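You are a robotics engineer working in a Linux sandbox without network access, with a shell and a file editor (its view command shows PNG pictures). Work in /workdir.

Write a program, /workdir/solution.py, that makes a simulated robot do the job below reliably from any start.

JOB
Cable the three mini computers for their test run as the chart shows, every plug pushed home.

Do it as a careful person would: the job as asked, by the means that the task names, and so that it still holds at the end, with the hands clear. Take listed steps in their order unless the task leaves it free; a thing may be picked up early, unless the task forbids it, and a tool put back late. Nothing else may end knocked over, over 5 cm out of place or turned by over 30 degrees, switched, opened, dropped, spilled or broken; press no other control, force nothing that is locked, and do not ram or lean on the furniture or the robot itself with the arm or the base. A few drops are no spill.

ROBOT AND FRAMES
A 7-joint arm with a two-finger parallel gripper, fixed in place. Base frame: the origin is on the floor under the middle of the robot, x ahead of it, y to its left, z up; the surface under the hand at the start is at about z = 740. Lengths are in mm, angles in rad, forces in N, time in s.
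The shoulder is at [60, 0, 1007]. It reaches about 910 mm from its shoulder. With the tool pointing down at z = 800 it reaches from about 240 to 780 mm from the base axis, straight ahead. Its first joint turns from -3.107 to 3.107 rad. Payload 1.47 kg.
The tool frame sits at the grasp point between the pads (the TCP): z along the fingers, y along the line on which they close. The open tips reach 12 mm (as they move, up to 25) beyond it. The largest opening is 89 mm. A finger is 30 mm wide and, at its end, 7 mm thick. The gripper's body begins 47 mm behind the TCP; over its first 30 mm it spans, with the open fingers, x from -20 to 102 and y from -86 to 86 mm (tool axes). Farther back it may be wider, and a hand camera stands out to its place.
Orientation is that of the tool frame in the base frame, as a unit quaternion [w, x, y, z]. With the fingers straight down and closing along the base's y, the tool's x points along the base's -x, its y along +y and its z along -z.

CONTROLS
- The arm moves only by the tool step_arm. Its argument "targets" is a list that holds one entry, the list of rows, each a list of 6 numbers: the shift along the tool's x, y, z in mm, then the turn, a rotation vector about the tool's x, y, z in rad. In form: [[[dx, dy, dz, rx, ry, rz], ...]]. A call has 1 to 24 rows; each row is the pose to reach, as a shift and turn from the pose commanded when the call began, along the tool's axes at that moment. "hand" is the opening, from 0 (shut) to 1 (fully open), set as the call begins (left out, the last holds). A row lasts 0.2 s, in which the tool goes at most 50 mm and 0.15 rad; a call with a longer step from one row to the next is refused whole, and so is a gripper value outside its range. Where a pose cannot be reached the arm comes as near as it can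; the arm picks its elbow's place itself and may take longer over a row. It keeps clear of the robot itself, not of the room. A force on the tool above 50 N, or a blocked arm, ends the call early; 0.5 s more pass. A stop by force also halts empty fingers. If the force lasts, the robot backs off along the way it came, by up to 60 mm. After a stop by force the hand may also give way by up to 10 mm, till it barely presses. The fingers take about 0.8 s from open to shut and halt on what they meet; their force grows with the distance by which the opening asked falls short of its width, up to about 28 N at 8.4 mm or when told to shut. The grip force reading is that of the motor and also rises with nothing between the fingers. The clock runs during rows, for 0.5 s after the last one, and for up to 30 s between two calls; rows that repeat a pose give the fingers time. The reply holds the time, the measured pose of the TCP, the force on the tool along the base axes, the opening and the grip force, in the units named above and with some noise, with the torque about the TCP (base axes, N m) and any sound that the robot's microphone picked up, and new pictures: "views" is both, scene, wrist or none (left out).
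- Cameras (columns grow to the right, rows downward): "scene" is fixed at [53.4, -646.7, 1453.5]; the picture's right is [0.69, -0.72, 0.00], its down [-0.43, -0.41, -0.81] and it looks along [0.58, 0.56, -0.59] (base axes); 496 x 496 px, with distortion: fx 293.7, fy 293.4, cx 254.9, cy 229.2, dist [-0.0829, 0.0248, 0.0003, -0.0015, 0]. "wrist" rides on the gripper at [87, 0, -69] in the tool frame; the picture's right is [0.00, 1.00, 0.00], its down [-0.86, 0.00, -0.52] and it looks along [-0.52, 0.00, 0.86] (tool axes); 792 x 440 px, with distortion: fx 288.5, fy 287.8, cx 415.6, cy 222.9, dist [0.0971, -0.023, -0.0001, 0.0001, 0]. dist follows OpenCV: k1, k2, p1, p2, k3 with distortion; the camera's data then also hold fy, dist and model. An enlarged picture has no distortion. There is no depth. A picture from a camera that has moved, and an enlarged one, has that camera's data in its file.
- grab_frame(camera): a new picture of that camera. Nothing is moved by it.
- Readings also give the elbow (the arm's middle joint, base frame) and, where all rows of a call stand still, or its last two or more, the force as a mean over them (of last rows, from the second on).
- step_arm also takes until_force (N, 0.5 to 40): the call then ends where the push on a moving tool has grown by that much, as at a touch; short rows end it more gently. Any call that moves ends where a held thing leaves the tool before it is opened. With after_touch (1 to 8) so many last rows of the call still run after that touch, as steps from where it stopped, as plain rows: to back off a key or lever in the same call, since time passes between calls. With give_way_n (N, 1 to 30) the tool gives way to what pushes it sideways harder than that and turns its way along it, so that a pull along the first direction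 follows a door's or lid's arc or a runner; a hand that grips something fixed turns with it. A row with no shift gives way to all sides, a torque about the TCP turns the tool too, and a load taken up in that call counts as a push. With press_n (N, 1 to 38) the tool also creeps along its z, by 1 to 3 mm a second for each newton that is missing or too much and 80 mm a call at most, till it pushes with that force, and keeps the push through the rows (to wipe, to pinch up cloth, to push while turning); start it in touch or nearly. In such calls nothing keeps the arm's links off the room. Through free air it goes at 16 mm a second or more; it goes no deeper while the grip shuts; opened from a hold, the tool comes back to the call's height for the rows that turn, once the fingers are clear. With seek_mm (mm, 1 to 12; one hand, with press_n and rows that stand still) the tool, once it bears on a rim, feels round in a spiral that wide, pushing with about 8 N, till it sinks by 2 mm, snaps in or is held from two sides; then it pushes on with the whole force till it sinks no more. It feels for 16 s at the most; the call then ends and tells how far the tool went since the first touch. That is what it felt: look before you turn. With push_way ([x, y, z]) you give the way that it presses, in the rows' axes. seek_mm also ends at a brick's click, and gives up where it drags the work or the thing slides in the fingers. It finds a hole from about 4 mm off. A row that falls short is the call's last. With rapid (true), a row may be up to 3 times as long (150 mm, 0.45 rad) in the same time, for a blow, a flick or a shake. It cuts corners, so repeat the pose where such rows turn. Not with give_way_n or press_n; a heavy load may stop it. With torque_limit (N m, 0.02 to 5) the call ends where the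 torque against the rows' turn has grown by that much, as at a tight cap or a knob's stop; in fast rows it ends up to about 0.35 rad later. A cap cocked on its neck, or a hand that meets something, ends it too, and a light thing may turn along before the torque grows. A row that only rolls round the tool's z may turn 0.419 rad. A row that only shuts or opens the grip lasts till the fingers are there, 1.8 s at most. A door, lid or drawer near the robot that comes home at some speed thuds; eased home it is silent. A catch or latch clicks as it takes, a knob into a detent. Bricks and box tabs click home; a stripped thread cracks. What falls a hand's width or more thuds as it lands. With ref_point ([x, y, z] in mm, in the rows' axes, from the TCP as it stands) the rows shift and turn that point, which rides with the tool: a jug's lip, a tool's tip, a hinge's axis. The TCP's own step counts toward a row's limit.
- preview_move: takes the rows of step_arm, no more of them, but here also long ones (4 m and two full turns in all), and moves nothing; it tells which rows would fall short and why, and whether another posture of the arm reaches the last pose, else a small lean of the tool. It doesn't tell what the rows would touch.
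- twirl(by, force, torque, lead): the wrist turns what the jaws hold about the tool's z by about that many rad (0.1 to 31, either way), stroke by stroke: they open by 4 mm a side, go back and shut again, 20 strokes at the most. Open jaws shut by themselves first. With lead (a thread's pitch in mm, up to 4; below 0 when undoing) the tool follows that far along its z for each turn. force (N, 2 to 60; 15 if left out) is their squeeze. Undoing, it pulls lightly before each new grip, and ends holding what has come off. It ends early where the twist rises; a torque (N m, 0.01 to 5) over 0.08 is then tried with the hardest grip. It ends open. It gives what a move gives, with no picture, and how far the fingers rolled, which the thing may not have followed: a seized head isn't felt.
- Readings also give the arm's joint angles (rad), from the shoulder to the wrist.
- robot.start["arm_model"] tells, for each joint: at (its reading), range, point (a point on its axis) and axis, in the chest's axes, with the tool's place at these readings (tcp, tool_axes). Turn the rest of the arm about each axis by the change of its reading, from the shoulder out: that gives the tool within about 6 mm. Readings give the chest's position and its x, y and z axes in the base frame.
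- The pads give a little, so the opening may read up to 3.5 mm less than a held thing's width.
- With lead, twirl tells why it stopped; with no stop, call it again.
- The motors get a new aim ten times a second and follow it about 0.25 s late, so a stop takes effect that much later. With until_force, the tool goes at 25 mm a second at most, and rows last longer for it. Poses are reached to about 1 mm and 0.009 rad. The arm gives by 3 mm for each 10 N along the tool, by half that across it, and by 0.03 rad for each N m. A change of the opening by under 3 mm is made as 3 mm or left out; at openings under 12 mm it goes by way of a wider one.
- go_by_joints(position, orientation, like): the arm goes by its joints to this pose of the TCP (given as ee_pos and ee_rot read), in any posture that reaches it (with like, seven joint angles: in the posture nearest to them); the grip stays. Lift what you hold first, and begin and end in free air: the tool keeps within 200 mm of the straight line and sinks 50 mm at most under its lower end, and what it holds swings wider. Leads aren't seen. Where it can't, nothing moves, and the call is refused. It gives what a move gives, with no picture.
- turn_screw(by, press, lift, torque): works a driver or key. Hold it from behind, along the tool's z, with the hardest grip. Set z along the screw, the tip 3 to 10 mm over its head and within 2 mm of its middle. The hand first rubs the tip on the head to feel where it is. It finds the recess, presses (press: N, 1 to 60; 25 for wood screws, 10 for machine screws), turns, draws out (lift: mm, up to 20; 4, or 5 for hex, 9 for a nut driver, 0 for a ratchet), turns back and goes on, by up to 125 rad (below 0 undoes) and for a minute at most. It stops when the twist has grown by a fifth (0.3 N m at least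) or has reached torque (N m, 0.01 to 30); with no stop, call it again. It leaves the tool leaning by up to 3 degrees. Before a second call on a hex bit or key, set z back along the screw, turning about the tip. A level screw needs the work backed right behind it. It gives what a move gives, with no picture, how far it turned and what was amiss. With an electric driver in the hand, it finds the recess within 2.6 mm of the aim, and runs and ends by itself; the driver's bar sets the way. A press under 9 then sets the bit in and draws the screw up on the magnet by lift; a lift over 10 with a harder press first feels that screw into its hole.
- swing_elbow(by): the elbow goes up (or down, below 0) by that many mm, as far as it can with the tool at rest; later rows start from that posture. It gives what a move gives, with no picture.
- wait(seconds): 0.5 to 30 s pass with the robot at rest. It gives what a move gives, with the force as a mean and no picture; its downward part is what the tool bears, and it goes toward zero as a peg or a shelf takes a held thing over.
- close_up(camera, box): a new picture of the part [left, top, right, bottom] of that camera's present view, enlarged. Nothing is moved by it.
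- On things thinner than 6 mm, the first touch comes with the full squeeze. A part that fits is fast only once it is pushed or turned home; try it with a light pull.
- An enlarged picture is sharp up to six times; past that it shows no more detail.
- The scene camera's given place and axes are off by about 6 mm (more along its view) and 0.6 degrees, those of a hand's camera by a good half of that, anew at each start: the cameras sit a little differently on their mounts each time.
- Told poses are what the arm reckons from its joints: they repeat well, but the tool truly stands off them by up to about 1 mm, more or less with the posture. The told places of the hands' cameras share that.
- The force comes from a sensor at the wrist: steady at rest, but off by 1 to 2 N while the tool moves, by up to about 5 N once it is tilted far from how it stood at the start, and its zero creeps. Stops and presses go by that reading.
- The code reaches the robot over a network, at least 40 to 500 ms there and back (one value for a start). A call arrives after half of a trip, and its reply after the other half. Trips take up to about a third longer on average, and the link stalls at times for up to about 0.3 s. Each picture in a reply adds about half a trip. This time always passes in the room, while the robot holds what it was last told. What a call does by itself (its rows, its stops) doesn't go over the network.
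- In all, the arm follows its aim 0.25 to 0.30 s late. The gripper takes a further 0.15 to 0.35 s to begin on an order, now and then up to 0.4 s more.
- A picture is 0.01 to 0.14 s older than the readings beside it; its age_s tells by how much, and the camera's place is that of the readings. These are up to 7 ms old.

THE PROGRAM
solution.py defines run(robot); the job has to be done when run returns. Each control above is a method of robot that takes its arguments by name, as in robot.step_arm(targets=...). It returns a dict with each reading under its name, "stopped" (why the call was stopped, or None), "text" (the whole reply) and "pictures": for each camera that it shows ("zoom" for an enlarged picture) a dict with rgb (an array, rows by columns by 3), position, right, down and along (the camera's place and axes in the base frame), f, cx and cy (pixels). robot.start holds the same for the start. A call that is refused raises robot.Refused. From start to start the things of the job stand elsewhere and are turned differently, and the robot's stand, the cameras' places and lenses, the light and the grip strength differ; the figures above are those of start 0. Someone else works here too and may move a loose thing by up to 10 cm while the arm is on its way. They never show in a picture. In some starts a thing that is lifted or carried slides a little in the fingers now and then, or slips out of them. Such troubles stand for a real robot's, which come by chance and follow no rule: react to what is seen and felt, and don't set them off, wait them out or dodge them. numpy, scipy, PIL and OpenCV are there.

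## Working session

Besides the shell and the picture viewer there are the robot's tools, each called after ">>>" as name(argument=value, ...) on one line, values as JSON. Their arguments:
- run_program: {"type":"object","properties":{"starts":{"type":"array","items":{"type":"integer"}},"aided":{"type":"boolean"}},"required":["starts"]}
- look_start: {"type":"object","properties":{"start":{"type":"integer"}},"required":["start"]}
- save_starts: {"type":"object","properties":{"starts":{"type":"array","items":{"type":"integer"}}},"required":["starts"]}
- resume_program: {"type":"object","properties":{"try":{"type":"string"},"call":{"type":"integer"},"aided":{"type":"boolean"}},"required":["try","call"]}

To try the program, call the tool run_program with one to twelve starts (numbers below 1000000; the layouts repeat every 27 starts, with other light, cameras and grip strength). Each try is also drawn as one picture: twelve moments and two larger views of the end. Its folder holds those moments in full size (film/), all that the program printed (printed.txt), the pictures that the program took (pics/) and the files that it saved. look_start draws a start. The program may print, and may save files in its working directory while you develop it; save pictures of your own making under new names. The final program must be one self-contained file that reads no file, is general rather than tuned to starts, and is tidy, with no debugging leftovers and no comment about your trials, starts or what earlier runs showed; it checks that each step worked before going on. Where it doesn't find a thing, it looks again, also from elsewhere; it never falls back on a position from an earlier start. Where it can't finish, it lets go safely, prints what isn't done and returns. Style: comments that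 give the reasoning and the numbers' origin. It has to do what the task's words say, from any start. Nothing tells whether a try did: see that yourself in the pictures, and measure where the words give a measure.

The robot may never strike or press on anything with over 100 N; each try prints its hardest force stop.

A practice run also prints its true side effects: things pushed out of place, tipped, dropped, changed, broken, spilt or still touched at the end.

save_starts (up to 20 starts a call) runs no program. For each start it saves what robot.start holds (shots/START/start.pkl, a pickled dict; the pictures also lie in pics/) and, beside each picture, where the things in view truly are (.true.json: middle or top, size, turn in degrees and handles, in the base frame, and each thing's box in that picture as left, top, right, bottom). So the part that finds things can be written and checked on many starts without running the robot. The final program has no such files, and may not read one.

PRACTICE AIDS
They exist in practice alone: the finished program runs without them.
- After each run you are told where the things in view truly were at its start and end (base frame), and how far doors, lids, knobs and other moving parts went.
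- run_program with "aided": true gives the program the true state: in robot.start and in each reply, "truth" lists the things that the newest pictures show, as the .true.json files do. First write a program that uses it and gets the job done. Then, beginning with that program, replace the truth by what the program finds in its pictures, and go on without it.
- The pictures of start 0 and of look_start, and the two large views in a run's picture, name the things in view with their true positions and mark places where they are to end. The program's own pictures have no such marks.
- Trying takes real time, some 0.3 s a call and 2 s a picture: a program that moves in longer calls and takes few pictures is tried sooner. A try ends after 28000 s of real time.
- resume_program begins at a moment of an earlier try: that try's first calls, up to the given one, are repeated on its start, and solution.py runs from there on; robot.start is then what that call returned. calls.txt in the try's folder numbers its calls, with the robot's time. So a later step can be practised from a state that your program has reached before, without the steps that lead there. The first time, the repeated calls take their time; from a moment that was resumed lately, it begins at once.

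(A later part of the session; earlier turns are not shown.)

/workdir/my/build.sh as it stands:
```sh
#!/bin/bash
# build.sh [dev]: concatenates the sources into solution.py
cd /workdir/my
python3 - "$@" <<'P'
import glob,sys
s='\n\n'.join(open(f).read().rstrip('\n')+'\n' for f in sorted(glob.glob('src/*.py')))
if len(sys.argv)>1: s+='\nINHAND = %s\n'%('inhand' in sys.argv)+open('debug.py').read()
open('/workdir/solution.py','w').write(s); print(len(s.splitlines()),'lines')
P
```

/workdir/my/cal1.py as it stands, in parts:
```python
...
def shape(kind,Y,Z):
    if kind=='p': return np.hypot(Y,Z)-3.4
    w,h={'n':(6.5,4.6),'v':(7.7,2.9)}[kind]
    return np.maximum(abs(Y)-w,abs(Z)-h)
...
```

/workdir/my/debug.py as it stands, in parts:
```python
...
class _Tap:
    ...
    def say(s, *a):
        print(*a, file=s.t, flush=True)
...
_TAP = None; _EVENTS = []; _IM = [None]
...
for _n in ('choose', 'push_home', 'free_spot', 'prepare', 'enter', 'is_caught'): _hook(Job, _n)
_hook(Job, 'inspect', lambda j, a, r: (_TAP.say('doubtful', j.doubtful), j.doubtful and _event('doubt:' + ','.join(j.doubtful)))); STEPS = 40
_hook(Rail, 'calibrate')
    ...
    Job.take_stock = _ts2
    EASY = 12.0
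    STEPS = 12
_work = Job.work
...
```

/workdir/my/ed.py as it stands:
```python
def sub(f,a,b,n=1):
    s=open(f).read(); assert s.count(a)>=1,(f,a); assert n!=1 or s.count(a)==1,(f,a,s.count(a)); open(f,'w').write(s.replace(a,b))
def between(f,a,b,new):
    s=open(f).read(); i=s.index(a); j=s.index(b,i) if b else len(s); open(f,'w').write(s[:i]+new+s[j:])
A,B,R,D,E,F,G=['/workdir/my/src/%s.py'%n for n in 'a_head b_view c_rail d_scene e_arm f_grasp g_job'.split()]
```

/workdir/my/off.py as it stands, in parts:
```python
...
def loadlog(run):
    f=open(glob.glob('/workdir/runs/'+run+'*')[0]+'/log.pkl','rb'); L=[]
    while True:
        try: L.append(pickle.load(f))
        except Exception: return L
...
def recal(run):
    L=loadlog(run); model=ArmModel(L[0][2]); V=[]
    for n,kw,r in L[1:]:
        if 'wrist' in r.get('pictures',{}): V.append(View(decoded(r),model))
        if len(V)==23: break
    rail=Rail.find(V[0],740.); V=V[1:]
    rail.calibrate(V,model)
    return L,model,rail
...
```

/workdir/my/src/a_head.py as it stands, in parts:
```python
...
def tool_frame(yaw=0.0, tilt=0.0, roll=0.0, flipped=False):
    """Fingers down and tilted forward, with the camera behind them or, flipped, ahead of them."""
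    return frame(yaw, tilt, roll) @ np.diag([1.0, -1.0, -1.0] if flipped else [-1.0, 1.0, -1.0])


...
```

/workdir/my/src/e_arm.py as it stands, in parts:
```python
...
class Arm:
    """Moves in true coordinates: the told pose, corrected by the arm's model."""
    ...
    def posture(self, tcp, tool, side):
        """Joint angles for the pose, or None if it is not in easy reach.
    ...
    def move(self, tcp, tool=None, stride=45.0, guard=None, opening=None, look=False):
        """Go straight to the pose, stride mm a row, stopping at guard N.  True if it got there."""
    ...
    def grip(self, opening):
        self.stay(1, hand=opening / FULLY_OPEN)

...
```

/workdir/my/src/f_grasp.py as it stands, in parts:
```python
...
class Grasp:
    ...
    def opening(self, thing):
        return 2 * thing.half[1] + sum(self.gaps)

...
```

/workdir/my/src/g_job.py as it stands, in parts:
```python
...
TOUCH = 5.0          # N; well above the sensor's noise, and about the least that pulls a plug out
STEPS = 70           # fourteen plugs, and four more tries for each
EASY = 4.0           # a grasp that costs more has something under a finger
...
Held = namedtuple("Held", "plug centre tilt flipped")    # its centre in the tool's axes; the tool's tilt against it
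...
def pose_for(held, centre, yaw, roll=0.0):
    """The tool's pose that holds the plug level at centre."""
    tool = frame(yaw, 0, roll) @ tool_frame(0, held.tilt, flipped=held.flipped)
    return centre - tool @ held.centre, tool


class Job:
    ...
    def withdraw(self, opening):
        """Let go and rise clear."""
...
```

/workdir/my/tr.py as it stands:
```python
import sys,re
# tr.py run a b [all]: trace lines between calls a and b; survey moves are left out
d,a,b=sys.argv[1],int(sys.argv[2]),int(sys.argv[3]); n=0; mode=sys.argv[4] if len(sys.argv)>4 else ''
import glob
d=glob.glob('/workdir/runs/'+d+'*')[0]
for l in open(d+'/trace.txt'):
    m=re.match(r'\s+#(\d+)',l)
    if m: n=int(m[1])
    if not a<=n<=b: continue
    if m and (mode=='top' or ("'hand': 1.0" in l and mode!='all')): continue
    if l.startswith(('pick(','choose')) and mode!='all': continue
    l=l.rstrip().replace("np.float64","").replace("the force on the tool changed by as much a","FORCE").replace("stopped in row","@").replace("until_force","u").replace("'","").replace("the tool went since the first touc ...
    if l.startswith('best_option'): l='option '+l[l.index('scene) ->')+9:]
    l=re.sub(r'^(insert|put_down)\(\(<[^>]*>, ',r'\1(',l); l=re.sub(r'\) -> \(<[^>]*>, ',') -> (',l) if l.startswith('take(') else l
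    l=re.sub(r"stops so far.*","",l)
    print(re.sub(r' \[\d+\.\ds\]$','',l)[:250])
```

```bash
cd /workdir/my; grep -v '^      #' ../runs/017_start50/trace.txt | grep -v '^choose\|^free_spot\|^pick' | sed 's/Lead([^)]*)//; s/\[\[.*//' | cut -c1-230; python tr.py 017_start50 36 44 all | grep '#' | cut -c1-170;  python tr.py 017_start50 54 62 all | grep '#' | cut -c1-170; ls ../runs/017_start50
```

```text
take_stock(12 views, (2, 3, 4, 5, 6)) -> (scene, ()) [3.4s]
prepare() -> True [4.8s]
take_stock(6 views, (2), 359.60) -> (scene, ()) [3.1s]
best_option(MONITOR VIDEO-GREEN VIDEO, , scene) -> (13.38, <yellow [540.4 350.  748.5] y26 p-4 r1 s0.87 >, GREEN VIDEO, -1, <grasp c9.8 b6 (2, 6) t0.08 shallow e[25. 25.]>) [0.1s]
take(<yellow [541.3 349.6 746.1] y27 p-0 r0 s0.85 >, <grasp c9.8 b6 (2, 6) t0.08 shallow e[25. 25.]>) -> None [0.0s]
take_stock(6 views, (2), 359.44) -> (scene, ()) [3.1s]
best_option(MONITOR VIDEO-GREEN VIDEO, , scene) -> (9.06, <yellow [520.7 363.7 746.1] y63 p0 r-0 s0.82 >, MONITOR VIDEO, 0, <grasp c6.7 b18 (5, 5) t0.32 shallowFLIP e[-24.   0.]>) [0.1s]
take(<yellow [520.6 363.8 746.1] y64 p0 r0 s0.85 >, <grasp c6.7 b18 (5, 5) t0.32 shallowFLIP e[-24.   0.]>) -> None [0.0s]
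take_stock(6 views, (2), 355.71) -> (scene, ()) [2.5s]
best_option(MONITOR VIDEO-GREEN VIDEO, , scene) -> (5.12, <yellow [489.5 376.9 746.1] y86 p0 r0 s0.89 >, MONITOR VIDEO, 0, <grasp c2.7 b6 (6, 2) t0.32 FLIP e[-25. -25.]>) [0.1s]
take(<yellow [449.9 204.2 743.1] y62 p0 r0 s0.00 >, <grasp c0.3 b0 (5, 5) t0.08  e[0. 0.]>) -> (<yellow [449.9 204.2 743.1] y62 p0 r0 s0.00 >, [ 0.3  0.  23.5], 0.08, False) [0.0s]
pull_out(, <yellow [430.2 383.7 746.1] y86 p0 r0 s0.89 >, scene) -> True [0.4s]
take_stock(6 views, (2), 375.36) -> (scene, ()) [3.6s]
best_option(MONITOR VIDEO-GREEN VIDEO, , scene) -> (11.45, <yellow [504.5 344.8 746.1] y68 p0 r-0 s0.84 >, MONITOR VIDEO, 0, <grasp c9.0 b14 (6, 2) t0.32 shallowFLIP e[-36.   0.]>) [0.1s]
take(<yellow [504.8 344.7 746.1] y67 p-0 r0 s0.87 >, <grasp c9.0 b14 (6, 2) t0.32 shallowFLIP e[-36.   0.]>) -> None [0.0s]
take_stock(12 views, (2, 3, 4, 5, 6)) -> (scene, ()) [4.4s]
survey_all() -> scene [5.3s]
take_stock(6 views, (2), 339.86) -> (scene, ()) [3.3s]
best_option(MONITOR VIDEO-GREEN VIDEO, , scene) -> (11.70, <yellow [506.3 347.9 746.1] y66 p0 r-0 s0.81 >, MONITOR VIDEO, 0, <grasp c9.3 b10 (6, 2) t0.32 shallowFLIP e[-36.   0.]>) [0.1s]
take(<yellow [506.4 347.8 746.1] y66 p0 r-0 s0.83 >, <grasp c9.3 b10 (6, 2) t0.32 shallowFLIP e[-36.   0.]>) -> None [0.0s]
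take_stock(6 views, (2), 339.87) -> (scene, ()) [3.3s]
best_option(MONITOR VIDEO-GREEN VIDEO, , scene) -> (11.86, <yellow [506.8 350.6 746.1] y67 p-0 r0 s0.84 >, MONITOR VIDEO, 0, <grasp c9.5 b10 (6, 2) t0.32 shallowFLIP e[-36.   0.]>) [0.1s]
take(<yellow [463.4 255.  743.1] y54 p0 r0 s0.00 >, <grasp c0.5 b0 (5, 5) t0.08  e[0. 0.]>) -> (<yellow [463.4 255.  743.1] y54 p0 r0 s0.00 >, [-0.   0.  23.8], 0.08, False) [0.0s]
pull_out(, <yellow [449.7 366.3 746.1] y67 p-0 r0 s0.84 >, scene) -> True [0.5s]
take_stock(6 views, (2), 351.36) -> (scene, ()) [2.6s]
best_option(MONITOR VIDEO-GREEN VIDEO, , scene) -> (10.24, <yellow [519.9 315.  749.7] y18 p6 r2 s0.77 >, MONITOR VIDEO, -1, <grasp c9.3 b6 (6, 2) t0.24 shallow e[-35.  35.]>) [0.2s]
take(<yellow [519.7 315.2 750. ] y19 p8 r9 s0.81 >, <grasp c9.3 b6 (6, 2) t0.24 shallow e[-35.  35.]>) -> None [0.0s]
take_stock(6 views, (2), 300.41) -> (scene, ()) [3.6s]
best_option(MONITOR VIDEO-GREEN VIDEO, , scene) -> (7.86, <yellow [519.1 314.9 751.3] y19 p8 r7 s0.84 >, MONITOR VIDEO, -1, <grasp c6.9 b6 (6, 2) t0.24 shallow e[-17.  17.]>) [0.2s]
take(<yellow [519.  315.  751.5] y20 p11 r5 s0.83 >, <grasp c6.9 b6 (6, 2) t0.24 shallow e[-17.  17.]>) -> None [0.1s]
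take_stock(12 views, (2, 3, 4, 5, 6)) -> (scene, ()) [7.2s]
survey_all() -> scene [8.0s]
take_stock(6 views, (2), 310.49) -> (scene, ()) [5.1s]
take_stock(6 views, (2), 310.15) -> (scene, ()) [6.0s]
best_option(MONITOR VIDEO-GREEN VIDEO, , scene) -> (7.44, <yellow [525.9 303.2 758.2] y-3 p6 r2 s0.66 >, GREEN VIDEO, -1, <grasp c4.0 b18 (2, 6) t0.40  e[0. 0.]>) [0.1s]
take(<yellow [450.8 302.2 751.7] y2 p0 r0 s0.00 >, <grasp c0.4 b0 (5, 5) t0.08  e[0. 0.]>) -> (<yellow [450.8 302.2 751.7] y2 p0 r0 s0.00 >, [ 0.8  0.  18.6], 0.08, False) [0.0s]
pull_out(, <yellow [493.4 376.3 758.2] y-3 p6 r2 s0.66 >, scene) -> True [0.3s]
take_stock(6 views, (2), 347.08) -> (scene, ()) [3.0s]
best_option(MONITOR VIDEO-GREEN VIDEO, , scene) -> (2.59, <yellow [494.8 375.3 746.1] y-4 p0 r0 s0.93 >, MONITOR VIDEO, -1, <grasp c1.7 b6 (5, 5) t0.24  e[-17.  17.]>) [0.1s]
take(<yellow [494.8 375.3 746.1] y-4 p0 r0 s0.93 >, <grasp c1.7 b6 (5, 5) t0.24  e[-17.  17.]>) -> (<yellow [494.8 375.3 746.1] y-4 p0 r0 s0.93 >, [-5.8  0.  24.3], 0.24, False) [0.0s]
enter([645.8 426.5 810.5], 
 [-0.   1.   0. ]
 [-0.2  0.  -1. ]], [1. 0. 0.], [-0.3 -0.7 -0.6]) -> True [0.0s]
push_home([1. 0. 0.], [-0.3 -0.7 -0.6]) -> True [0.0s]
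insert((<yellow [494.8 375.3 746.1] y-4 p0 r0 s0.93 >, [-5.8  0.  24.3], 0.24, False), MONITOR VIDEO) -> True [0.0s]
take_stock(6 views, (2), 317.23) -> (scene, ()) [4.4s]
best_option(MONITOR VIDEO-GREEN VIDEO, , scene) -> (3.43, <yellow [546.6 297.  746.1] y-51 p0 r-0 s0.92 >, GREEN VIDEO, -1, <grasp c2.1 b6 (5, 5) t0.08  e[-50.   0.]>) [0.1s]
take(<yellow [546.6 296.9 746.1] y-52 p0 r-0 s0.92 >, <grasp c2.1 b6 (5, 5) t0.08  e[-50.   0.]>) -> None [0.1s]
take_stock(6 views, (2), 296.92) -> (scene, ()) [2.0s]
best_option(MONITOR VIDEO-GREEN VIDEO, , scene) -> (3.96, <yellow [505.1 292.8 746.1] y-69 p0 r-0 s0.97 >, GREEN VIDEO, -1, <grasp c2.5 b6 (2.5, 2.5) t0.08  e[-36.   0.]>) [0.1s]
take(<yellow [505.1 292.9 746.1] y-69 p0 r-0 s0.97 >, <grasp c2.5 b6 (2.5, 2.5) t0.08  e[-36.   0.]>) -> None [0.1s]
#36 1106s {hand: 1.0} [560.4, 370.1, 853.4] F [-1.0, -0.9, 0.0] op 88.7 j 0.192 -2.714   
#37 1108s {hand: (0.33)} [560.5, 370.2, 853.4] F [-0.9, -1.1, -0.1] op 29.1 j 0.192 -2.714   
#38 1111s {u: 5.0} [559.5, 367.7, 786.6] F [-0.7, -1.0, 0.0] op 29.1 j 0.192 -2.644   
#39 1113s {u: 5.0} [533.3, 343.2, 786.0] F [-0.3, -0.7, 0.2] op 29.1 j 0.127 -2.632   
#40 1115s {u: 4} [534.2, 343.7, 778.2] F [-0.5, -1.2, 0.8] op 28.8 j 0.134 -2.627  @ 7: FORCE 
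#41 1116s {hand: 0.38} [534.1, 343.7, 778.2] F [-0.5, -0.8, 0.1] op 34.1 j 0.134 -2.627   
#42 1120s {u: 5.0} [528.3, 343.5, 845.0] F [-0.7, -0.6, -0.1] op 34.1 j 0.079 -2.677   
#43 1121s {hand: 1.0} [528.3, 342.9, 874.4] F [-0.9, -0.9, 0.0] op 88.7 j 0.059 -2.705   
#44 1123s {hand: 1.0} [582.9, 304.4, 879.5] F [-1.2, 0.0, -0.1] op 88.7 j 0.148 -2.494   
#54 1149s {hand: (0.35)} [475.0, 314.9, 852.9] F [-0.8, -1.4, 0.4] op 31.3 j 0.4 -0.703   
#55 1152s {u: 5.0} [482.4, 335.2, 788.2] F [-0.7, -1.3, 0.6] op 30.7 j 0.428 -0.705   
#56 1154s {u: 5.0} [506.9, 334.4, 788.0] F [-0.3, -1.8, 0.1] op 30.7 j 0.408 -0.723   
#57 1156s {u: 4} [509.1, 338.4, 774.4] F [0.6, -1.4, 1.9] op 31.3 j 0.417 -0.717   
#58 1157s {hand: 0.0} [508.7, 338.8, 773.4] F [-1.3, -1.4, 0.3] op 2.5 j 0.424 -0.707   
#59 1159s {hand: (0.35)} [508.8, 338.8, 773.5] F [-0.5, -1.8, 0.4] op 30.4 j 0.424 -0.707   
#60 1162s {u: 5.0} [502.4, 339.4, 845.7] F [-0.5, -1.4, 0.1] op 30.4 j 0.422 -0.663   
#61 1164s {hand: 1.0} [502.2, 338.9, 875.6] F [-0.6, -1.4, 0.0] op 88.7 j 0.421 -0.646   
#62 1164s {} [502.1, 338.2, 899.3] F [-0.6, -1.8, 0.4] op 88.7 j 0.415 -0.635   
calls.txt
film
film.png
final.png
log.pkl
pics
printed.txt
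solution.py
top_029.png
top_035.png
top_049.png
top_070.png
top_092.png
top_122.png
top_131.png
top_151.png
top_173.png
top_187.png
top_213.png
top_222.png
top_228.png
top_244.png
top_270.png
top_287.png
trace.txt
```

```bash
cd /workdir/my; python tr.py 017_start50 270 300 all | grep '#' | cut -c1-170; python - <<'E'
import cv2,numpy as np
ims=[cv2.imread(f'/workdir/runs/017_start50/top_{n}.png') for n in ('244','270','287')]
h=min(i.shape[0] for i in ims); cv2.imwrite('w.png',np.hstack([i[:h,100:650] for i in ims]))
E
```

```text
#270 1687s {hand: 1.0} [533.0, 411.4, 879.7] F [-1.0, 0.6, -1.2] op 88.7 j 0.431 -2.375   
#271 1694s {hand: 1.0} [487.5, 308.0, 846.5] F [-0.2, -0.2, -0.8] op 88.7 j 0.447 -1.447   
#272 1696s {hand: (0.35)} [487.6, 308.1, 846.4] F [-0.3, -0.1, -0.8] op 30.4 j 0.447 -1.447   
#273 1700s {u: 5.0} [490.6, 303.8, 782.4] F [-0.4, 0.0, -0.4] op 30.4 j 0.454 -1.401   
#274 1702s {u: 5.0} [540.8, 303.3, 782.4] F [-0.6, 0.0, -0.4] op 30.4 j 0.449 -1.482   
#275 1704s {u: 4} [542.0, 302.8, 766.6] F [-0.3, -0.1, -1.0] op 30.4 j 0.452 -1.473   
#276 1706s {hand: 0.0} [541.9, 302.8, 766.6] F [-0.2, 0.1, -0.8] op 20.8 j 0.449 -1.482   
#277 1707s {u: 5.0} [541.6, 302.7, 773.1] F [0.0, -0.1, -1.1] op 20.8 j 0.447 -1.485   
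#278 1710s {u: 5.0} [496.0, 302.9, 774.7] F [2.1, -0.1, -0.5] op 20.8 j 0.471 -1.412  @ 2: FORCE 
#279 1711s {hand: (0.35)} [495.5, 303.1, 773.5] F [2.1, 0.0, -0.2] op 31.3 j 0.469 -1.415   
#280 1714s {u: 5.0} [491.0, 302.1, 845.0] F [4.8, 0.0, -2.6] op 31.6 j 0.445 -1.454   
#281 1716s {hand: 1.0} [489.6, 302.2, 874.6] F [-0.4, -0.3, -0.8] op 88.7 j 0.435 -1.482   
#282 1718s {hand: 1.0} [598.1, 351.6, 879.5] F [-1.1, 0.1, -0.8] op 88.7 j 0.372 -2.515   
#283 1721s {hand: 1.0} [463.8, 421.2, 901.4] F [-1.1, 0.4, -1.1] op 88.7 j 0.412 -2.299   
#284 1722s {hand: 1.0} [436.4, 346.7, 921.8] F [-1.1, 0.4, -0.9] op 88.7 j 0.251 -2.407   
#285 1724s {hand: 1.0} [411.4, 186.5, 922.2] F [-1.1, 0.6, -0.5] op 88.7 j 0.023 -2.765   
#286 1726s {hand: 1.0} [483.9, 281.5, 879.7] F [-1.0, 0.4, -0.9] op 88.7 j 0.195 -2.557   
#287 1728s {hand: 1.0} [554.1, 200.9, 880.2] F [-0.8, 0.5, -0.6] op 88.7 j 0.084 -2.719   
#288 1734s {hand: 1.0} [463.6, 305.8, 846.7] F [-0.3, -0.2, -0.7] op 88.7 j 0.466 -1.129   
#289 1735s {hand: (0.29)} [463.7, 305.8, 846.8] F [-0.6, 0.1, -0.7] op 26.0 j 0.466 -1.129   
#290 1739s {u: 5.0} [466.2, 300.6, 781.8] F [-0.7, -0.1, -0.7] op 26.0 j 0.471 -1.091   
#291 1741s {u: 5.0} [502.8, 300.1, 781.6] F [-0.1, -0.5, -0.7] op 26.0 j 0.45 -1.131   
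#292 1741s {u: 5.0} [501.6, 301.2, 782.4] F [-0.7, -0.1, -0.4] op 26.0 j 0.454 -1.126   
#293 1744s {u: 4} [502.2, 301.3, 770.4] F [-0.7, 0.1, 1.1] op 26.0 j 0.449 -1.129  @ 8: FORCE 
#294 1745s {hand: 0.0} [501.6, 300.5, 770.9] F [-1.7, 0.4, 0.8] op 20.8 j 0.447 -1.133   
#295 1746s {u: 5.0} [501.4, 300.0, 775.8] F [-0.8, -0.1, -1.0] op 20.8 j 0.445 -1.133   
#296 1748s {u: 5.0} [480.1, 299.6, 776.8] F [2.0, -0.8, -0.5] op 20.8 j 0.456 -1.103  @ 1: FORCE 
#297 1749s {hand: (0.29)} [479.0, 300.4, 776.0] F [-0.6, 0.0, -0.5] op 26.0 j 0.459 -1.096   
#298 1753s {u: 5.0} [473.2, 301.0, 844.4] F [-0.4, -0.1, -0.4] op 26.0 j 0.438 -1.136   
#299 1754s {hand: 1.0} [473.2, 300.9, 875.0] F [-0.6, 0.1, -0.5] op 88.7 j 0.429 -1.162   
#300 1755s {} [473.3, 300.7, 899.9] F [-0.5, -0.3, -0.7] op 88.7 j 0.426 -1.176   
```

View /workdir/my/w.png

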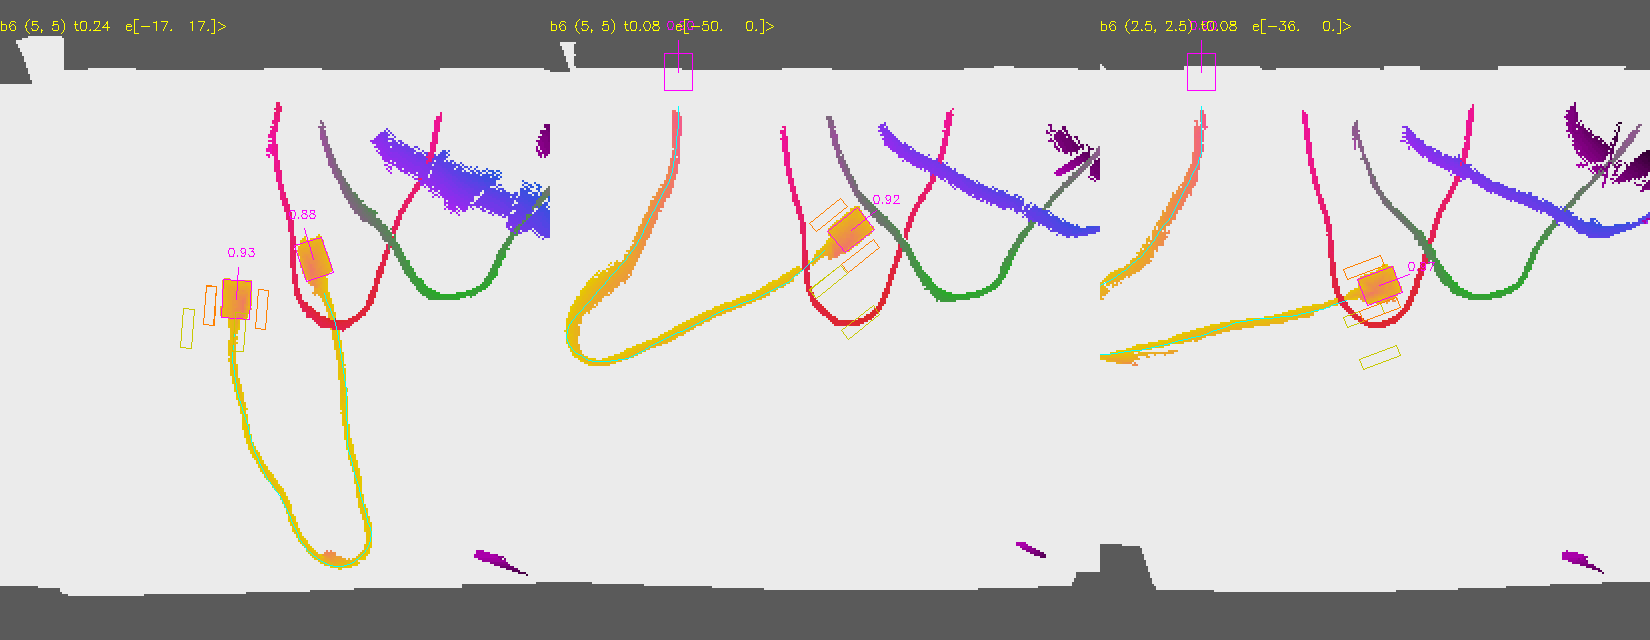

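```bash
cd /workdir/my; python - <<'E'
from ed import *
between(G,"            if not grasp.entry.any() or (arm.move(arm.tcp + (0, 0, 6)","        self.withdraw(grasp.opening(thing))","""            # Low, it passes under arched cords; if a finger meets a lying one, higher.
            exit_at = (arm.tcp + grasp.entry)[:2]
            for rise in (6, 11) if grasp.entry.any() else ():
                arm.move(arm.tcp + (0, 0, rise), guard=TOUCH)
                if arm.move(np.r_[exit_at, arm.tcp[2]], guard=TOUCH):
                    break
            return held
""")
E
tail -3 ../runs/016_start50/calls.txt; sed -n '470,475p;540,546p' ../runs/016_start50/calls.txt | cut -c1-200
cat > /workdir/solution.py <<'E'
def run(robot):
    r = robot.grab_frame(camera="wrist")
    for q in r["truth"]:
        if "yellow" in q["name"]: print({k: v for k, v in q.items() if k in ("name", "centre", "yaw", "size", "middle")})
E
```

```text
614 1343.2 s step_arm
615 1345.2 s step_arm
616 1347.1 s step_arm
470 1016.3 s step_arm
471 1017.1 s step_arm
472 1018.6 s step_arm
473 1019.4 s step_arm
474 1020.2 s step_arm
475 1022.4 s go_by_joints
540 1178.1 s step_arm
541 1180.0 s step_arm
542 1181.9 s step_arm
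543 1186.3 s step_arm
544 1188.1 s step_arm
545 1191.6 s step_arm
546 1193.2 s step_arm
```

>>> resume_program(try="016_start50", call=541, aided=true)

```text
start 50: the program ran to its end; ended at 1180 s after 1 calls; force stops 0; side effects: none; picture: runs/018_start50/film.png
truly, at the start (base frame, mm): yellow video lead middle [451.0, 334.0, 744.0]; yellow video plug middle [562.0, 407.0, 746.0], turned -64.0 degrees; yellow video plug middle [572.0, 366.0, 746.0], turned -63.0 degrees; red network lead middle [432.0, 263.0, 745.0]; red network plug middle [547.0, 276.0, 746.0], turned -96.0 degrees; red network plug middle [555.0, 237.0, 746.0], turned -93.0 degrees; green network lead middle [488.0, 143.0, 743.0]; green network plug middle [603.0, 168.0, 746.0], turned -80.0 degrees; green network plug middle [611.0, 127.0, 746.0], turned -80.0 degrees; blue network lead middle [432.0, 32.0, 743.0]; blue network plug middle [529.0, 104.0, 746.0], turned -64.0 degrees; blue network plug middle [548.0, 66.0, 746.0], turned -63.0 degrees; black power lead middle [417.0, -55.0, 743.0]; black power plug middle [525.0, -3.0, 746.0], turned -75.0 degrees; black power plug middle [536.0, -44.0, 746.0], turned -75.0 degrees; black power lead middle [401.0, -150.0, 743.0]
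truly, at the end (base frame, mm): yellow video lead middle [384.0, 310.0, 743.0]; yellow video plug middle [490.0, 372.0, 746.0], turned -77.0 degrees; yellow video plug middle [522.0, 312.0, 746.0], turned -86.0 degrees; red network lead middle [553.0, 287.0, 765.0]; red network plug middle [667.0, 348.0, 788.0], turned -89.0 degrees; red network plug middle [667.0, 221.0, 788.0], turned -91.0 degrees; green network lead middle [564.0, 209.0, 766.0]; green network plug middle [667.0, 312.0, 788.0], turned -89.0 degrees; green network plug middle [667.0, 94.0, 788.0], turned -91.0 degrees; blue network lead middle [586.0, 122.0, 774.0]; blue network plug middle [667.0, 276.0, 788.0], turned -89.0 degrees; blue network plug middle [667.0, -32.0, 788.0], turned -91.0 degrees; black power lead middle [586.0, -7.0, 775.0]; black power plug middle [665.0, 149.0, 788.0], turned -89.0 degrees; black power plug middle [665.0, -163.0, 788.0], turned -91.0 degrees; black power lead middle [586.0, -82.0, 838.0]
{'name': 'yellow video lead', 'centre': [384.0, 310.0, 743.0]}
{'name': 'yellow video plug', 'centre': [490.0, 372.0, 746.0], 'size': [21.0, 12.0, 48.0], 'yaw': -77.0}
{'name': 'yellow video plug', 'centre': [522.0, 312.0, 746.0], 'size': [21.0, 12.0, 48.0], 'yaw': -86.0}
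```

```bash
cd /workdir/my; python - <<'E'
from ed import *
between('debug.py',"    EASY = 12.0","    STEPS = 12","""    _ins = Job.insert; _cnt = [0]
    def _ins2(job, held, name):
        _cnt[0] += 1
        if _cnt[0] > 1: return _ins(job, held, name)
        arm = job.arm; job.spot = np.array([470., 420, 740 + 50])
        tcp, tool = pose_for(held, job.spot, 0.3, -1.45)
        arm.move(tcp + (0, 0, 70), tool, guard=TOUCH); arm.move(tcp, tool, guard=TOUCH); arm.move(tcp - (0, 0, 12), tool, stride=2, guard=4)
        arm.grip(27); arm.move(arm.tcp - arm.tool[:, 2] * 35, stride=5, guard=TOUCH); arm.move(arm.tcp + (0, 0, 70), tool_frame(0, 0.1), guard=TOUCH)
        held.plug.centre = np.r_[job.spot[:2], 750]
        return True
    Job.insert = _ins2
    _tp = Job.tipping_pose
    Job.tipping_pose = lambda job, held, centre, sense: _tp(job, held, centre, -1)
    _bo = Job.best_option
    def _bo2(job, link, lead, scene):
        for q in job.arm.reply.get('truth', []):
            if 'yellow video plug' in q['name']: _TAP.say('TRUTH', q['centre'], q.get('yaw'))
        saved = [p.on_side for p in lead.ends]
        for p in lead.ends: p.on_side = -3 * p.on_side
        r = _bo(job, link, lead, scene)
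        for p, s in zip(lead.ends, saved): p.on_side = s
        return r
    Job.best_option = _bo2
""")
sub('debug.py',"    STEPS = 12","    STEPS = 6")
E
./build.sh dev inhand
```

```text
1693 lines
```

>>> resume_program(try="016_start50", call=541, aided=true)

```text
start 50: the program ran to its end; ended at 1518 s after 145 calls; force stops 0; side effects: none; picture: runs/019_start50/film.png
truly, at the start (base frame, mm): yellow video lead middle [451.0, 334.0, 744.0]; yellow video plug middle [562.0, 407.0, 746.0], turned -64.0 degrees; yellow video plug middle [572.0, 366.0, 746.0], turned -63.0 degrees; red network lead middle [432.0, 263.0, 745.0]; red network plug middle [547.0, 276.0, 746.0], turned -96.0 degrees; red network plug middle [555.0, 237.0, 746.0], turned -93.0 degrees; green network lead middle [488.0, 143.0, 743.0]; green network plug middle [603.0, 168.0, 746.0], turned -80.0 degrees; green network plug middle [611.0, 127.0, 746.0], turned -80.0 degrees; blue network lead middle [432.0, 32.0, 743.0]; blue network plug middle [529.0, 104.0, 746.0], turned -64.0 degrees; blue network plug middle [548.0, 66.0, 746.0], turned -63.0 degrees; black power lead middle [417.0, -55.0, 743.0]; black power plug middle [525.0, -3.0, 746.0], turned -75.0 degrees; black power plug middle [536.0, -44.0, 746.0], turned -75.0 degrees; black power lead middle [401.0, -150.0, 743.0]
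truly, at the end (base frame, mm): yellow video lead middle [591.0, 241.0, 781.0]; yellow video plug middle [665.0, 58.0, 788.0], turned -90.0 degrees; red network lead middle [554.0, 287.0, 764.0]; red network plug middle [667.0, 348.0, 788.0], turned -89.0 degrees; red network plug middle [667.0, 221.0, 788.0], turned -91.0 degrees; green network lead middle [564.0, 209.0, 766.0]; green network plug middle [667.0, 312.0, 788.0], turned -89.0 degrees; green network plug middle [667.0, 95.0, 788.0], turned -91.0 degrees; blue network lead middle [586.0, 122.0, 773.0]; blue network plug middle [667.0, 276.0, 788.0], turned -89.0 degrees; blue network plug middle [667.0, -32.0, 788.0], turned -91.0 degrees; black power lead middle [586.0, -7.0, 774.0]; black power plug middle [665.0, 149.0, 788.0], turned -89.0 degrees; black power plug middle [665.0, -163.0, 788.0], turned -91.0 degrees; black power lead middle [587.0, -86.0, 837.0]; black power plug middle [665.0, 21.0, 788.0], turned -87.0 degrees
calls 145 clock 1517.5 pull_out@98 END snaps=2@137 black:A6,A686,C5
```

```bash
cd /workdir/my; grep -v '^      #' ../runs/019_start50/trace.txt | grep -v '^choose\|^free_spot\|^pick' | sed 's/\[\[.*//' | cut -c1-260; python tr.py 019_start50 36 56 all | grep '#' | cut -c1-170
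```

```text
take_stock(12 views, (2, 3, 4, 5, 6)) -> (scene, (Lead(<yellow [490.7 373.  746.1] y13 p0 r0 s0.91 > <yellow [522.4 312.4 746.1] y5 p0 r-0 s0.90 > n86))) [3.1s]
prepare() -> True [4.6s]
take_stock(6 views, (2), 342.72) -> (scene, (Lead(<yellow [490.6 373.3 746.1] y13 p0 r0 s0.95 > <yellow [522.4 312.6 746.1] y5 p-0 r0 s0.82 > n87))) [2.0s]
TRUTH [490.0, 372.0, 746.0] -77.0
TRUTH [522.0, 312.0, 746.0] -86.0
best_option(MONITOR VIDEO-GREEN VIDEO, Lead(<yellow [490.6 373.3 746.1] y13 p0 r0 s0.95 > <yellow [522.4 312.6 746.1] y5 p-0 r0 s0.82 > n87), scene) -> (2.92, <yellow [490.6 373.3 746.1] y13 p0 r0 s0.95 >, MONITOR VIDEO, -1, <grasp c2.0 b6 (5, 5) t0.24  e[36. 
take(<yellow [490.6 373.3 746.1] y13 p0 r0 s0.95 >, <grasp c2.0 b6 (5, 5) t0.24  e[36.  0.]>) -> (<yellow [490.6 373.3 746.1] y13 p0 r0 s0.95 >, [-6.2  0.  24.1], 0.24, False) [0.0s]
take_stock(6 views, (2), 366.31) -> (scene, (Lead(<yellow [516.7 408.5 746.1] y20 p-0 r-0 s0.91 > <yellow [521.8 312.5 746.1] y-11 p0 r0 s0.78 > n87))) [2.2s]
TRUTH [516.0, 407.0, 746.0] -69.0
TRUTH [521.0, 312.0, 746.0] -102.0
best_option(MONITOR VIDEO-GREEN VIDEO, Lead(<yellow [516.7 408.5 746.1] y20 p-0 r-0 s0.91 > <yellow [521.8 312.5 746.1] y-11 p0 r0 s0.78 > n87), scene) -> (2.56, <yellow [516.7 408.5 746.1] y20 p-0 r-0 s0.91 >, MONITOR VIDEO, -1, <grasp c1.8 b6 (5, 5) t0.24  e
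take(<yellow [516.6 408.5 746.1] y20 p-0 r-0 s0.93 >, <grasp c1.8 b6 (5, 5) t0.24  e[0. 0.]>) -> (<yellow [516.6 408.5 746.1] y20 p-0 r-0 s0.93 >, [-6.2 -0.  24.6], 0.24, False) [0.0s]
enter([645.4 426.5 810.7], 
 [-0.   1.   0. ]
 [-0.2  0.  -1. ]], [1. 0. 0.], [-0.4 -1.  -0.8]) -> True [0.0s]
push_home([1. 0. 0.], [-0.4 -1.  -0.8]) -> True [0.0s]
insert((<yellow [516.6 408.5 746.1] y20 p-0 r-0 s0.93 >, [-6.2 -0.  24.6], 0.24, False), MONITOR VIDEO) -> True [0.1s]
take_stock(6 views, (2), 312.50) -> (scene, (Lead(<yellow [665.2 426.5 787.1] y0 p0 r0 s0.90 MONITOR VIDEO> <yellow [521.8 312.2 746.1] y-12 p-0 r-0 s0.80 > n87))) [3.3s]
TRUTH [665.0, 425.0, 788.0] -90.0
TRUTH [521.0, 312.0, 746.0] -102.0
best_option(MONITOR VIDEO-GREEN VIDEO, Lead(<yellow [665.2 426.5 787.1] y0 p0 r0 s0.90 MONITOR VIDEO> <yellow [521.8 312.2 746.1] y-12 p-0 r-0 s0.80 > n87), scene) -> (9.79, <yellow [521.8 312.2 746.1] y-12 p-0 r-0 s0.80 >, GREEN VIDEO, -1, <grasp c8.3 b18 (5,
take(<yellow [468.  331.7 742.3] y-38 p-0 r0 s0.00 >, <grasp c0.2 b0 (5, 5) t0.08  e[0. 0.]>) -> (<yellow [468.  331.7 742.3] y-38 p-0 r0 s0.00 >, [ 0.7 -0.  24.3], 0.08, False) [0.0s]
pull_out(Lead(<yellow [665.2 426.5 787.1] y0 p0 r0 s0.90 MONITOR VIDEO> <yellow [487.3 362.5 746.1] y-12 p-0 r-0 s0.80 > n87), <yellow [487.3 362.5 746.1] y-12 p-0 r-0 s0.80 >, scene) -> True [0.4s]
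take_stock(6 views, (2), 362.52) -> (scene, (Lead(<yellow [665.2 426.5 787.1] y0 p0 r0 s0.90 MONITOR VIDEO> <yellow [453.  323.2 746.1] y-88 p-0 r-0 s0.92 > n86))) [3.5s]
TRUTH [665.0, 425.0, 788.0] -90.0
TRUTH [453.0, 323.0, 746.0] -179.0
best_option(MONITOR VIDEO-GREEN VIDEO, Lead(<yellow [665.2 426.5 787.1] y0 p0 r0 s0.90 MONITOR VIDEO> <yellow [453.  323.2 746.1] y-88 p-0 r-0 s0.92 > n86), scene) -> (3.12, <yellow [453.  323.2 746.1] y-88 p-0 r-0 s0.92 >, GREEN VIDEO, -1, <grasp c1.4 b6 (5, 
take(<yellow [453.  323.2 746.1] y-88 p-0 r0 s0.93 >, <grasp c1.4 b6 (5, 5) t0.08  e[ -0. -24.]>) -> (<yellow [453.  323.2 746.1] y-88 p-0 r0 s0.93 >, [-6.4 -0.  21.5], 0.08, False) [0.0s]
enter([649.6  59.5 809.1], 
 [-0.   1.   0. ]
 [-0.1  0.  -1. ]], [1. 0. 0.], [-0.9 -0.4 -0.3]) -> True [0.0s]
push_home([1. 0. 0.], [-0.9 -0.4 -0.3]) -> True [0.0s]
insert((<yellow [453.  323.2 746.1] y-88 p-0 r0 s0.93 >, [-6.4 -0.  21.5], 0.08, False), GREEN VIDEO) -> True [0.1s]
inspect() -> None [1.4s]
doubtful set()
#36 1270s {hand: 1.0} [412.1, 232.0, 921.9] F [-1.2, -0.1, -0.7] op 88.3 j 0.222 -2.667   
#37 1272s {hand: 1.0} [443.5, 327.0, 879.7] F [-0.7, 0.0, -0.8] op 88.3 j 0.38 -2.498   
#38 1274s {hand: 1.0} [513.9, 247.1, 879.6] F [-1.0, -0.4, -0.8] op 88.3 j 0.251 -2.672   
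#39 1278s {hand: 1.0} [496.4, 366.1, 848.4] F [-0.5, -1.2, -0.5] op 88.3 j 0.497 -2.382   
#40 1280s {hand: (0.35)} [496.4, 366.1, 848.4] F [-0.9, -1.1, -0.4] op 30.7 j 0.497 -2.382   
#41 1283s {u: 5.0} [510.8, 369.2, 783.3] F [-0.6, -1.3, -0.3] op 30.7 j 0.529 -2.309   
#42 1285s {u: 5.0} [474.8, 369.0, 784.0] F [-0.5, -1.2, -0.6] op 30.7 j 0.565 -2.232   
#43 1287s {u: 4} [479.6, 369.7, 768.0] F [-0.6, -1.2, -0.5] op 30.7 j 0.59 -2.248   
#44 1289s {hand: 0.0} [479.4, 369.9, 768.2] F [-0.6, -1.3, -0.1] op 20.8 j 0.59 -2.248   
#45 1290s {u: 5.0} [479.3, 369.8, 774.8] F [-0.4, -1.6, -0.8] op 20.8 j 0.583 -2.255   
#46 1292s {u: 5.0} [515.4, 369.7, 774.5] F [-0.2, -1.1, -0.8] op 20.8 j 0.534 -2.327   
#47 1296s {u: 5.0} [515.6, 370.2, 853.9] F [-0.5, -1.2, -0.8] op 20.8 j 0.476 -2.409   
#48 1300s {u: 5.0} [452.5, 436.9, 863.5] F [-0.8, 0.1, -2.0] op 20.8 j 1.26 -2.635   
#49 1301s {u: 5.0} [451.8, 435.3, 850.3] F [-0.8, 0.2, -2.1] op 20.8 j 1.26 -2.615 REACH  
#50 1304s {u: 4} [450.5, 433.4, 834.4] F [-1.0, 0.4, -1.6] op 20.8 j 1.283 -2.604 REACH  
#51 1306s {u: 4} [449.9, 432.0, 820.5] F [-0.8, 0.2, -1.8] op 20.8 j 1.293 -2.597 REACH  
#52 1307s {u: 4} [448.9, 431.1, 812.3] F [-0.8, 0.2, -1.8] op 20.8 j 1.309 -2.609 REACH  
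#53 1309s {hand: 0.3} [448.9, 431.1, 812.3] F [-0.9, 0.2, -2.1] op 26.7 j 1.311 -2.608   heard: thud 
#54 1310s {u: 5.0} [446.8, 432.1, 812.2] F [-1.0, 0.1, -1.6] op 26.7 j 1.33 -2.595 REACH  
#55 1313s {u: 5.0} [444.8, 432.0, 882.3] F [-1.0, -0.8, -0.3] op 26.7 j 0.944 -2.239   
#56 1314s {hand: 0.36} [446.6, 431.4, 882.9] F [-0.6, -0.6, -0.4] op 31.9 j 0.941 -2.244   
```

```bash
cd /workdir/my; python - <<'E'
from off import *
L,model,rail=recal('014_start50')
arm=Arm.__new__(Arm); arm.model=model
held=Held(None,np.array([-6,0,24.]),0.24,False)
for roll in (1.4,1.2,0.95,-0.95,-1.2,-1.4):
  for yaw in (-0.4,0,0.4):
    tcp,tool=pose_for(held,np.array([470,420,775.]),yaw,roll)
    j=arm.posture(tcp,tool,-1)
    print(roll,yaw,tcp.round(),tool[:,2],None if j is None else j)
E
python tr.py 019_start50 48 52 all | cut -c1-200 | head -3; python - <<'E'
from off import *
L=loadlog('019_start50'); print(L[50][2]['text']); print(L[50][2]['elbow'])
E
```

```text
1.4 -0.4 [451. 405. 779.] [ 0.59  0.79 -0.17] [-0.07  1.39  0.76  2.27 -0.45 -1.31 -2.48]
1.4 0 [458. 398. 779.] [ 0.24  0.96 -0.17] [-0.73  1.78  1.04  2.3  -0.66 -0.36 -2.97]
1.4 0.4 [468. 396. 779.] [-0.15  0.97 -0.17] None
1.2 -0.4 [451. 406. 783.] [ 0.57  0.74 -0.35] [ 0.1   1.08  0.65  2.36 -0.18 -1.21 -2.3 ]
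1.2 0 [458. 400. 783.] [ 0.24  0.91 -0.35] [-0.56  1.43  1.04  2.36 -0.41 -0.49 -2.91]
1.2 0.4 [467. 397. 783.] [-0.13  0.93 -0.35] [-0.74  1.65  1.2   2.11 -0.62  0.29 -2.97]
0.95 -0.4 [452. 408. 788.] [ 0.53  0.64 -0.57] [ 0.41  0.72  0.38  2.41  0.   -0.9  -2.04]
0.95 0 [458. 402. 788.] [ 0.24  0.79 -0.57] [-0.33  1.    0.93  2.38 -0.27 -0.48 -2.64]
0.95 0.4 [466. 399. 788.] [-0.09  0.82 -0.57] [-0.58  1.24  1.13  2.18 -0.38  0.15 -2.97]
-0.95 -0.4 [466. 441. 788.] [-0.09 -0.82 -0.57] None
-0.95 0 [458. 438. 788.] [ 0.24 -0.79 -0.57] None
-0.95 0.4 [452. 432. 788.] [ 0.53 -0.64 -0.57] [ 0.95  0.99  0.31  1.28 -1.06  1.62 -2.1 ]
-1.2 -0.4 [467. 443. 783.] [-0.13 -0.93 -0.35] None
-1.2 0 [458. 440. 783.] [ 0.24 -0.91 -0.35] None
-1.2 0.4 [451. 434. 783.] [ 0.57 -0.74 -0.35] [ 1.09  1.21  0.23  1.02 -1.13  1.84 -2.2 ]
-1.4 -0.4 [468. 444. 779.] [-0.15 -0.97 -0.17] None
-1.4 0 [458. 442. 779.] [ 0.24 -0.96 -0.17] None
-1.4 0.4 [451. 435. 779.] [ 0.59 -0.79 -0.17] None
#48 1300s {u: 5.0} [452.5, 436.9, 863.5] F [-0.8, 0.1, -2.0] op 20.8 j 1.26 -2.635   
#49 1301s {u: 5.0} [451.8, 435.3, 850.3] F [-0.8, 0.2, -2.1] op 20.8 j 1.26 -2.615 REACH  
#50 1304s {u: 4} [450.5, 433.4, 834.4] F [-1.0, 0.4, -1.6] op 20.8 j 1.283 -2.604 REACH  
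clock: 1303.6
ee_pos: [450.5, 433.4, 834.4]
ee_rot: [0.187, -0.191, 0.723, -0.637]
force: [-1.0, 0.4, -1.6]
torque: [-0.2, -0.13, 0.14]
opening: 20.8
finger_force: 27.9
joint angles: [1.283, 1.578, -0.272, 0.375, -0.895, 2.1, -2.604]
elbow: [157.1, 277.1, 954.0]
out of reach, approached as far as the arm can: row 9 (row 9: the arm is stretched; short by 3.0 mm and 0.0 rad)
joints allow a turn about the tool's z of: [5.934, -0.349]
chest position: [-0.2, -0.2, 1006.8]
chest axes: [[1.0, 0.0, 0.0], [0.0, 1.0, 0.0], [0.0, 0.0, 1.0]]
stops so far: 1
[157.1, 277.1, 954.0]
```

```bash
cd /workdir/my; python - <<'E'
from ed import *
sub('debug.py',"pose_for(held, job.spot, 0.3, -1.45)","pose_for(held, job.spot, -0.2, 1.4)")
sub('debug.py',"centre, -1)","centre, 1)")
sub('debug.py',"arm.move(tcp - (0, 0, 12), tool","arm.move(tcp - (0, 0, 10), tool")
sub('debug.py',"arm.grip(27);","arm.grip(25);")
sub('debug.py',"    STEPS = 6","    STEPS = 4")
E
./build.sh dev inhand
```

```text
1693 lines
```

>>> resume_program(try="016_start50", call=541, aided=true)

```text
start 50: the program ran to its end; ended at 1501 s after 133 calls; force stops 0; side effects: none; picture: runs/020_start50/film.png
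truly, at the start (base frame, mm): yellow video lead middle [451.0, 334.0, 744.0]; yellow video plug middle [562.0, 407.0, 746.0], turned -64.0 degrees; yellow video plug middle [572.0, 366.0, 746.0], turned -63.0 degrees; red network lead middle [432.0, 263.0, 745.0]; red network plug middle [547.0, 276.0, 746.0], turned -96.0 degrees; red network plug middle [555.0, 237.0, 746.0], turned -93.0 degrees; green network lead middle [488.0, 143.0, 743.0]; green network plug middle [603.0, 168.0, 746.0], turned -80.0 degrees; green network plug middle [611.0, 127.0, 746.0], turned -80.0 degrees; blue network lead middle [432.0, 32.0, 743.0]; blue network plug middle [529.0, 104.0, 746.0], turned -64.0 degrees; blue network plug middle [548.0, 66.0, 746.0], turned -63.0 degrees; black power lead middle [417.0, -55.0, 743.0]; black power plug middle [525.0, -3.0, 746.0], turned -75.0 degrees; black power plug middle [536.0, -44.0, 746.0], turned -75.0 degrees; black power lead middle [401.0, -150.0, 743.0]
truly, at the end (base frame, mm): yellow video lead middle [590.0, 240.0, 781.0]; yellow video plug middle [665.0, 58.0, 788.0], turned -90.0 degrees; red network lead middle [554.0, 288.0, 764.0]; red network plug middle [667.0, 348.0, 788.0], turned -89.0 degrees; red network plug middle [667.0, 221.0, 788.0], turned -91.0 degrees; green network lead middle [564.0, 209.0, 766.0]; green network plug middle [667.0, 312.0, 788.0], turned -89.0 degrees; green network plug middle [667.0, 95.0, 788.0], turned -91.0 degrees; blue network lead middle [586.0, 122.0, 773.0]; blue network plug middle [667.0, 276.0, 788.0], turned -89.0 degrees; blue network plug middle [667.0, -32.0, 788.0], turned -91.0 degrees; black power lead middle [586.0, -7.0, 774.0]; black power plug middle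 [665.0, 149.0, 788.0], turned -89.0 degrees; black power plug middle [665.0, -163.0, 788.0], turned -91.0 degrees; black power lead middle [586.0, -86.0, 837.0]; black power plug middle [665.0, 21.0, 788.0], turned -88.0 degrees
calls 133 clock 1500.7 pull_out@95 END snaps=2@122 black:A5,A984,C5
```

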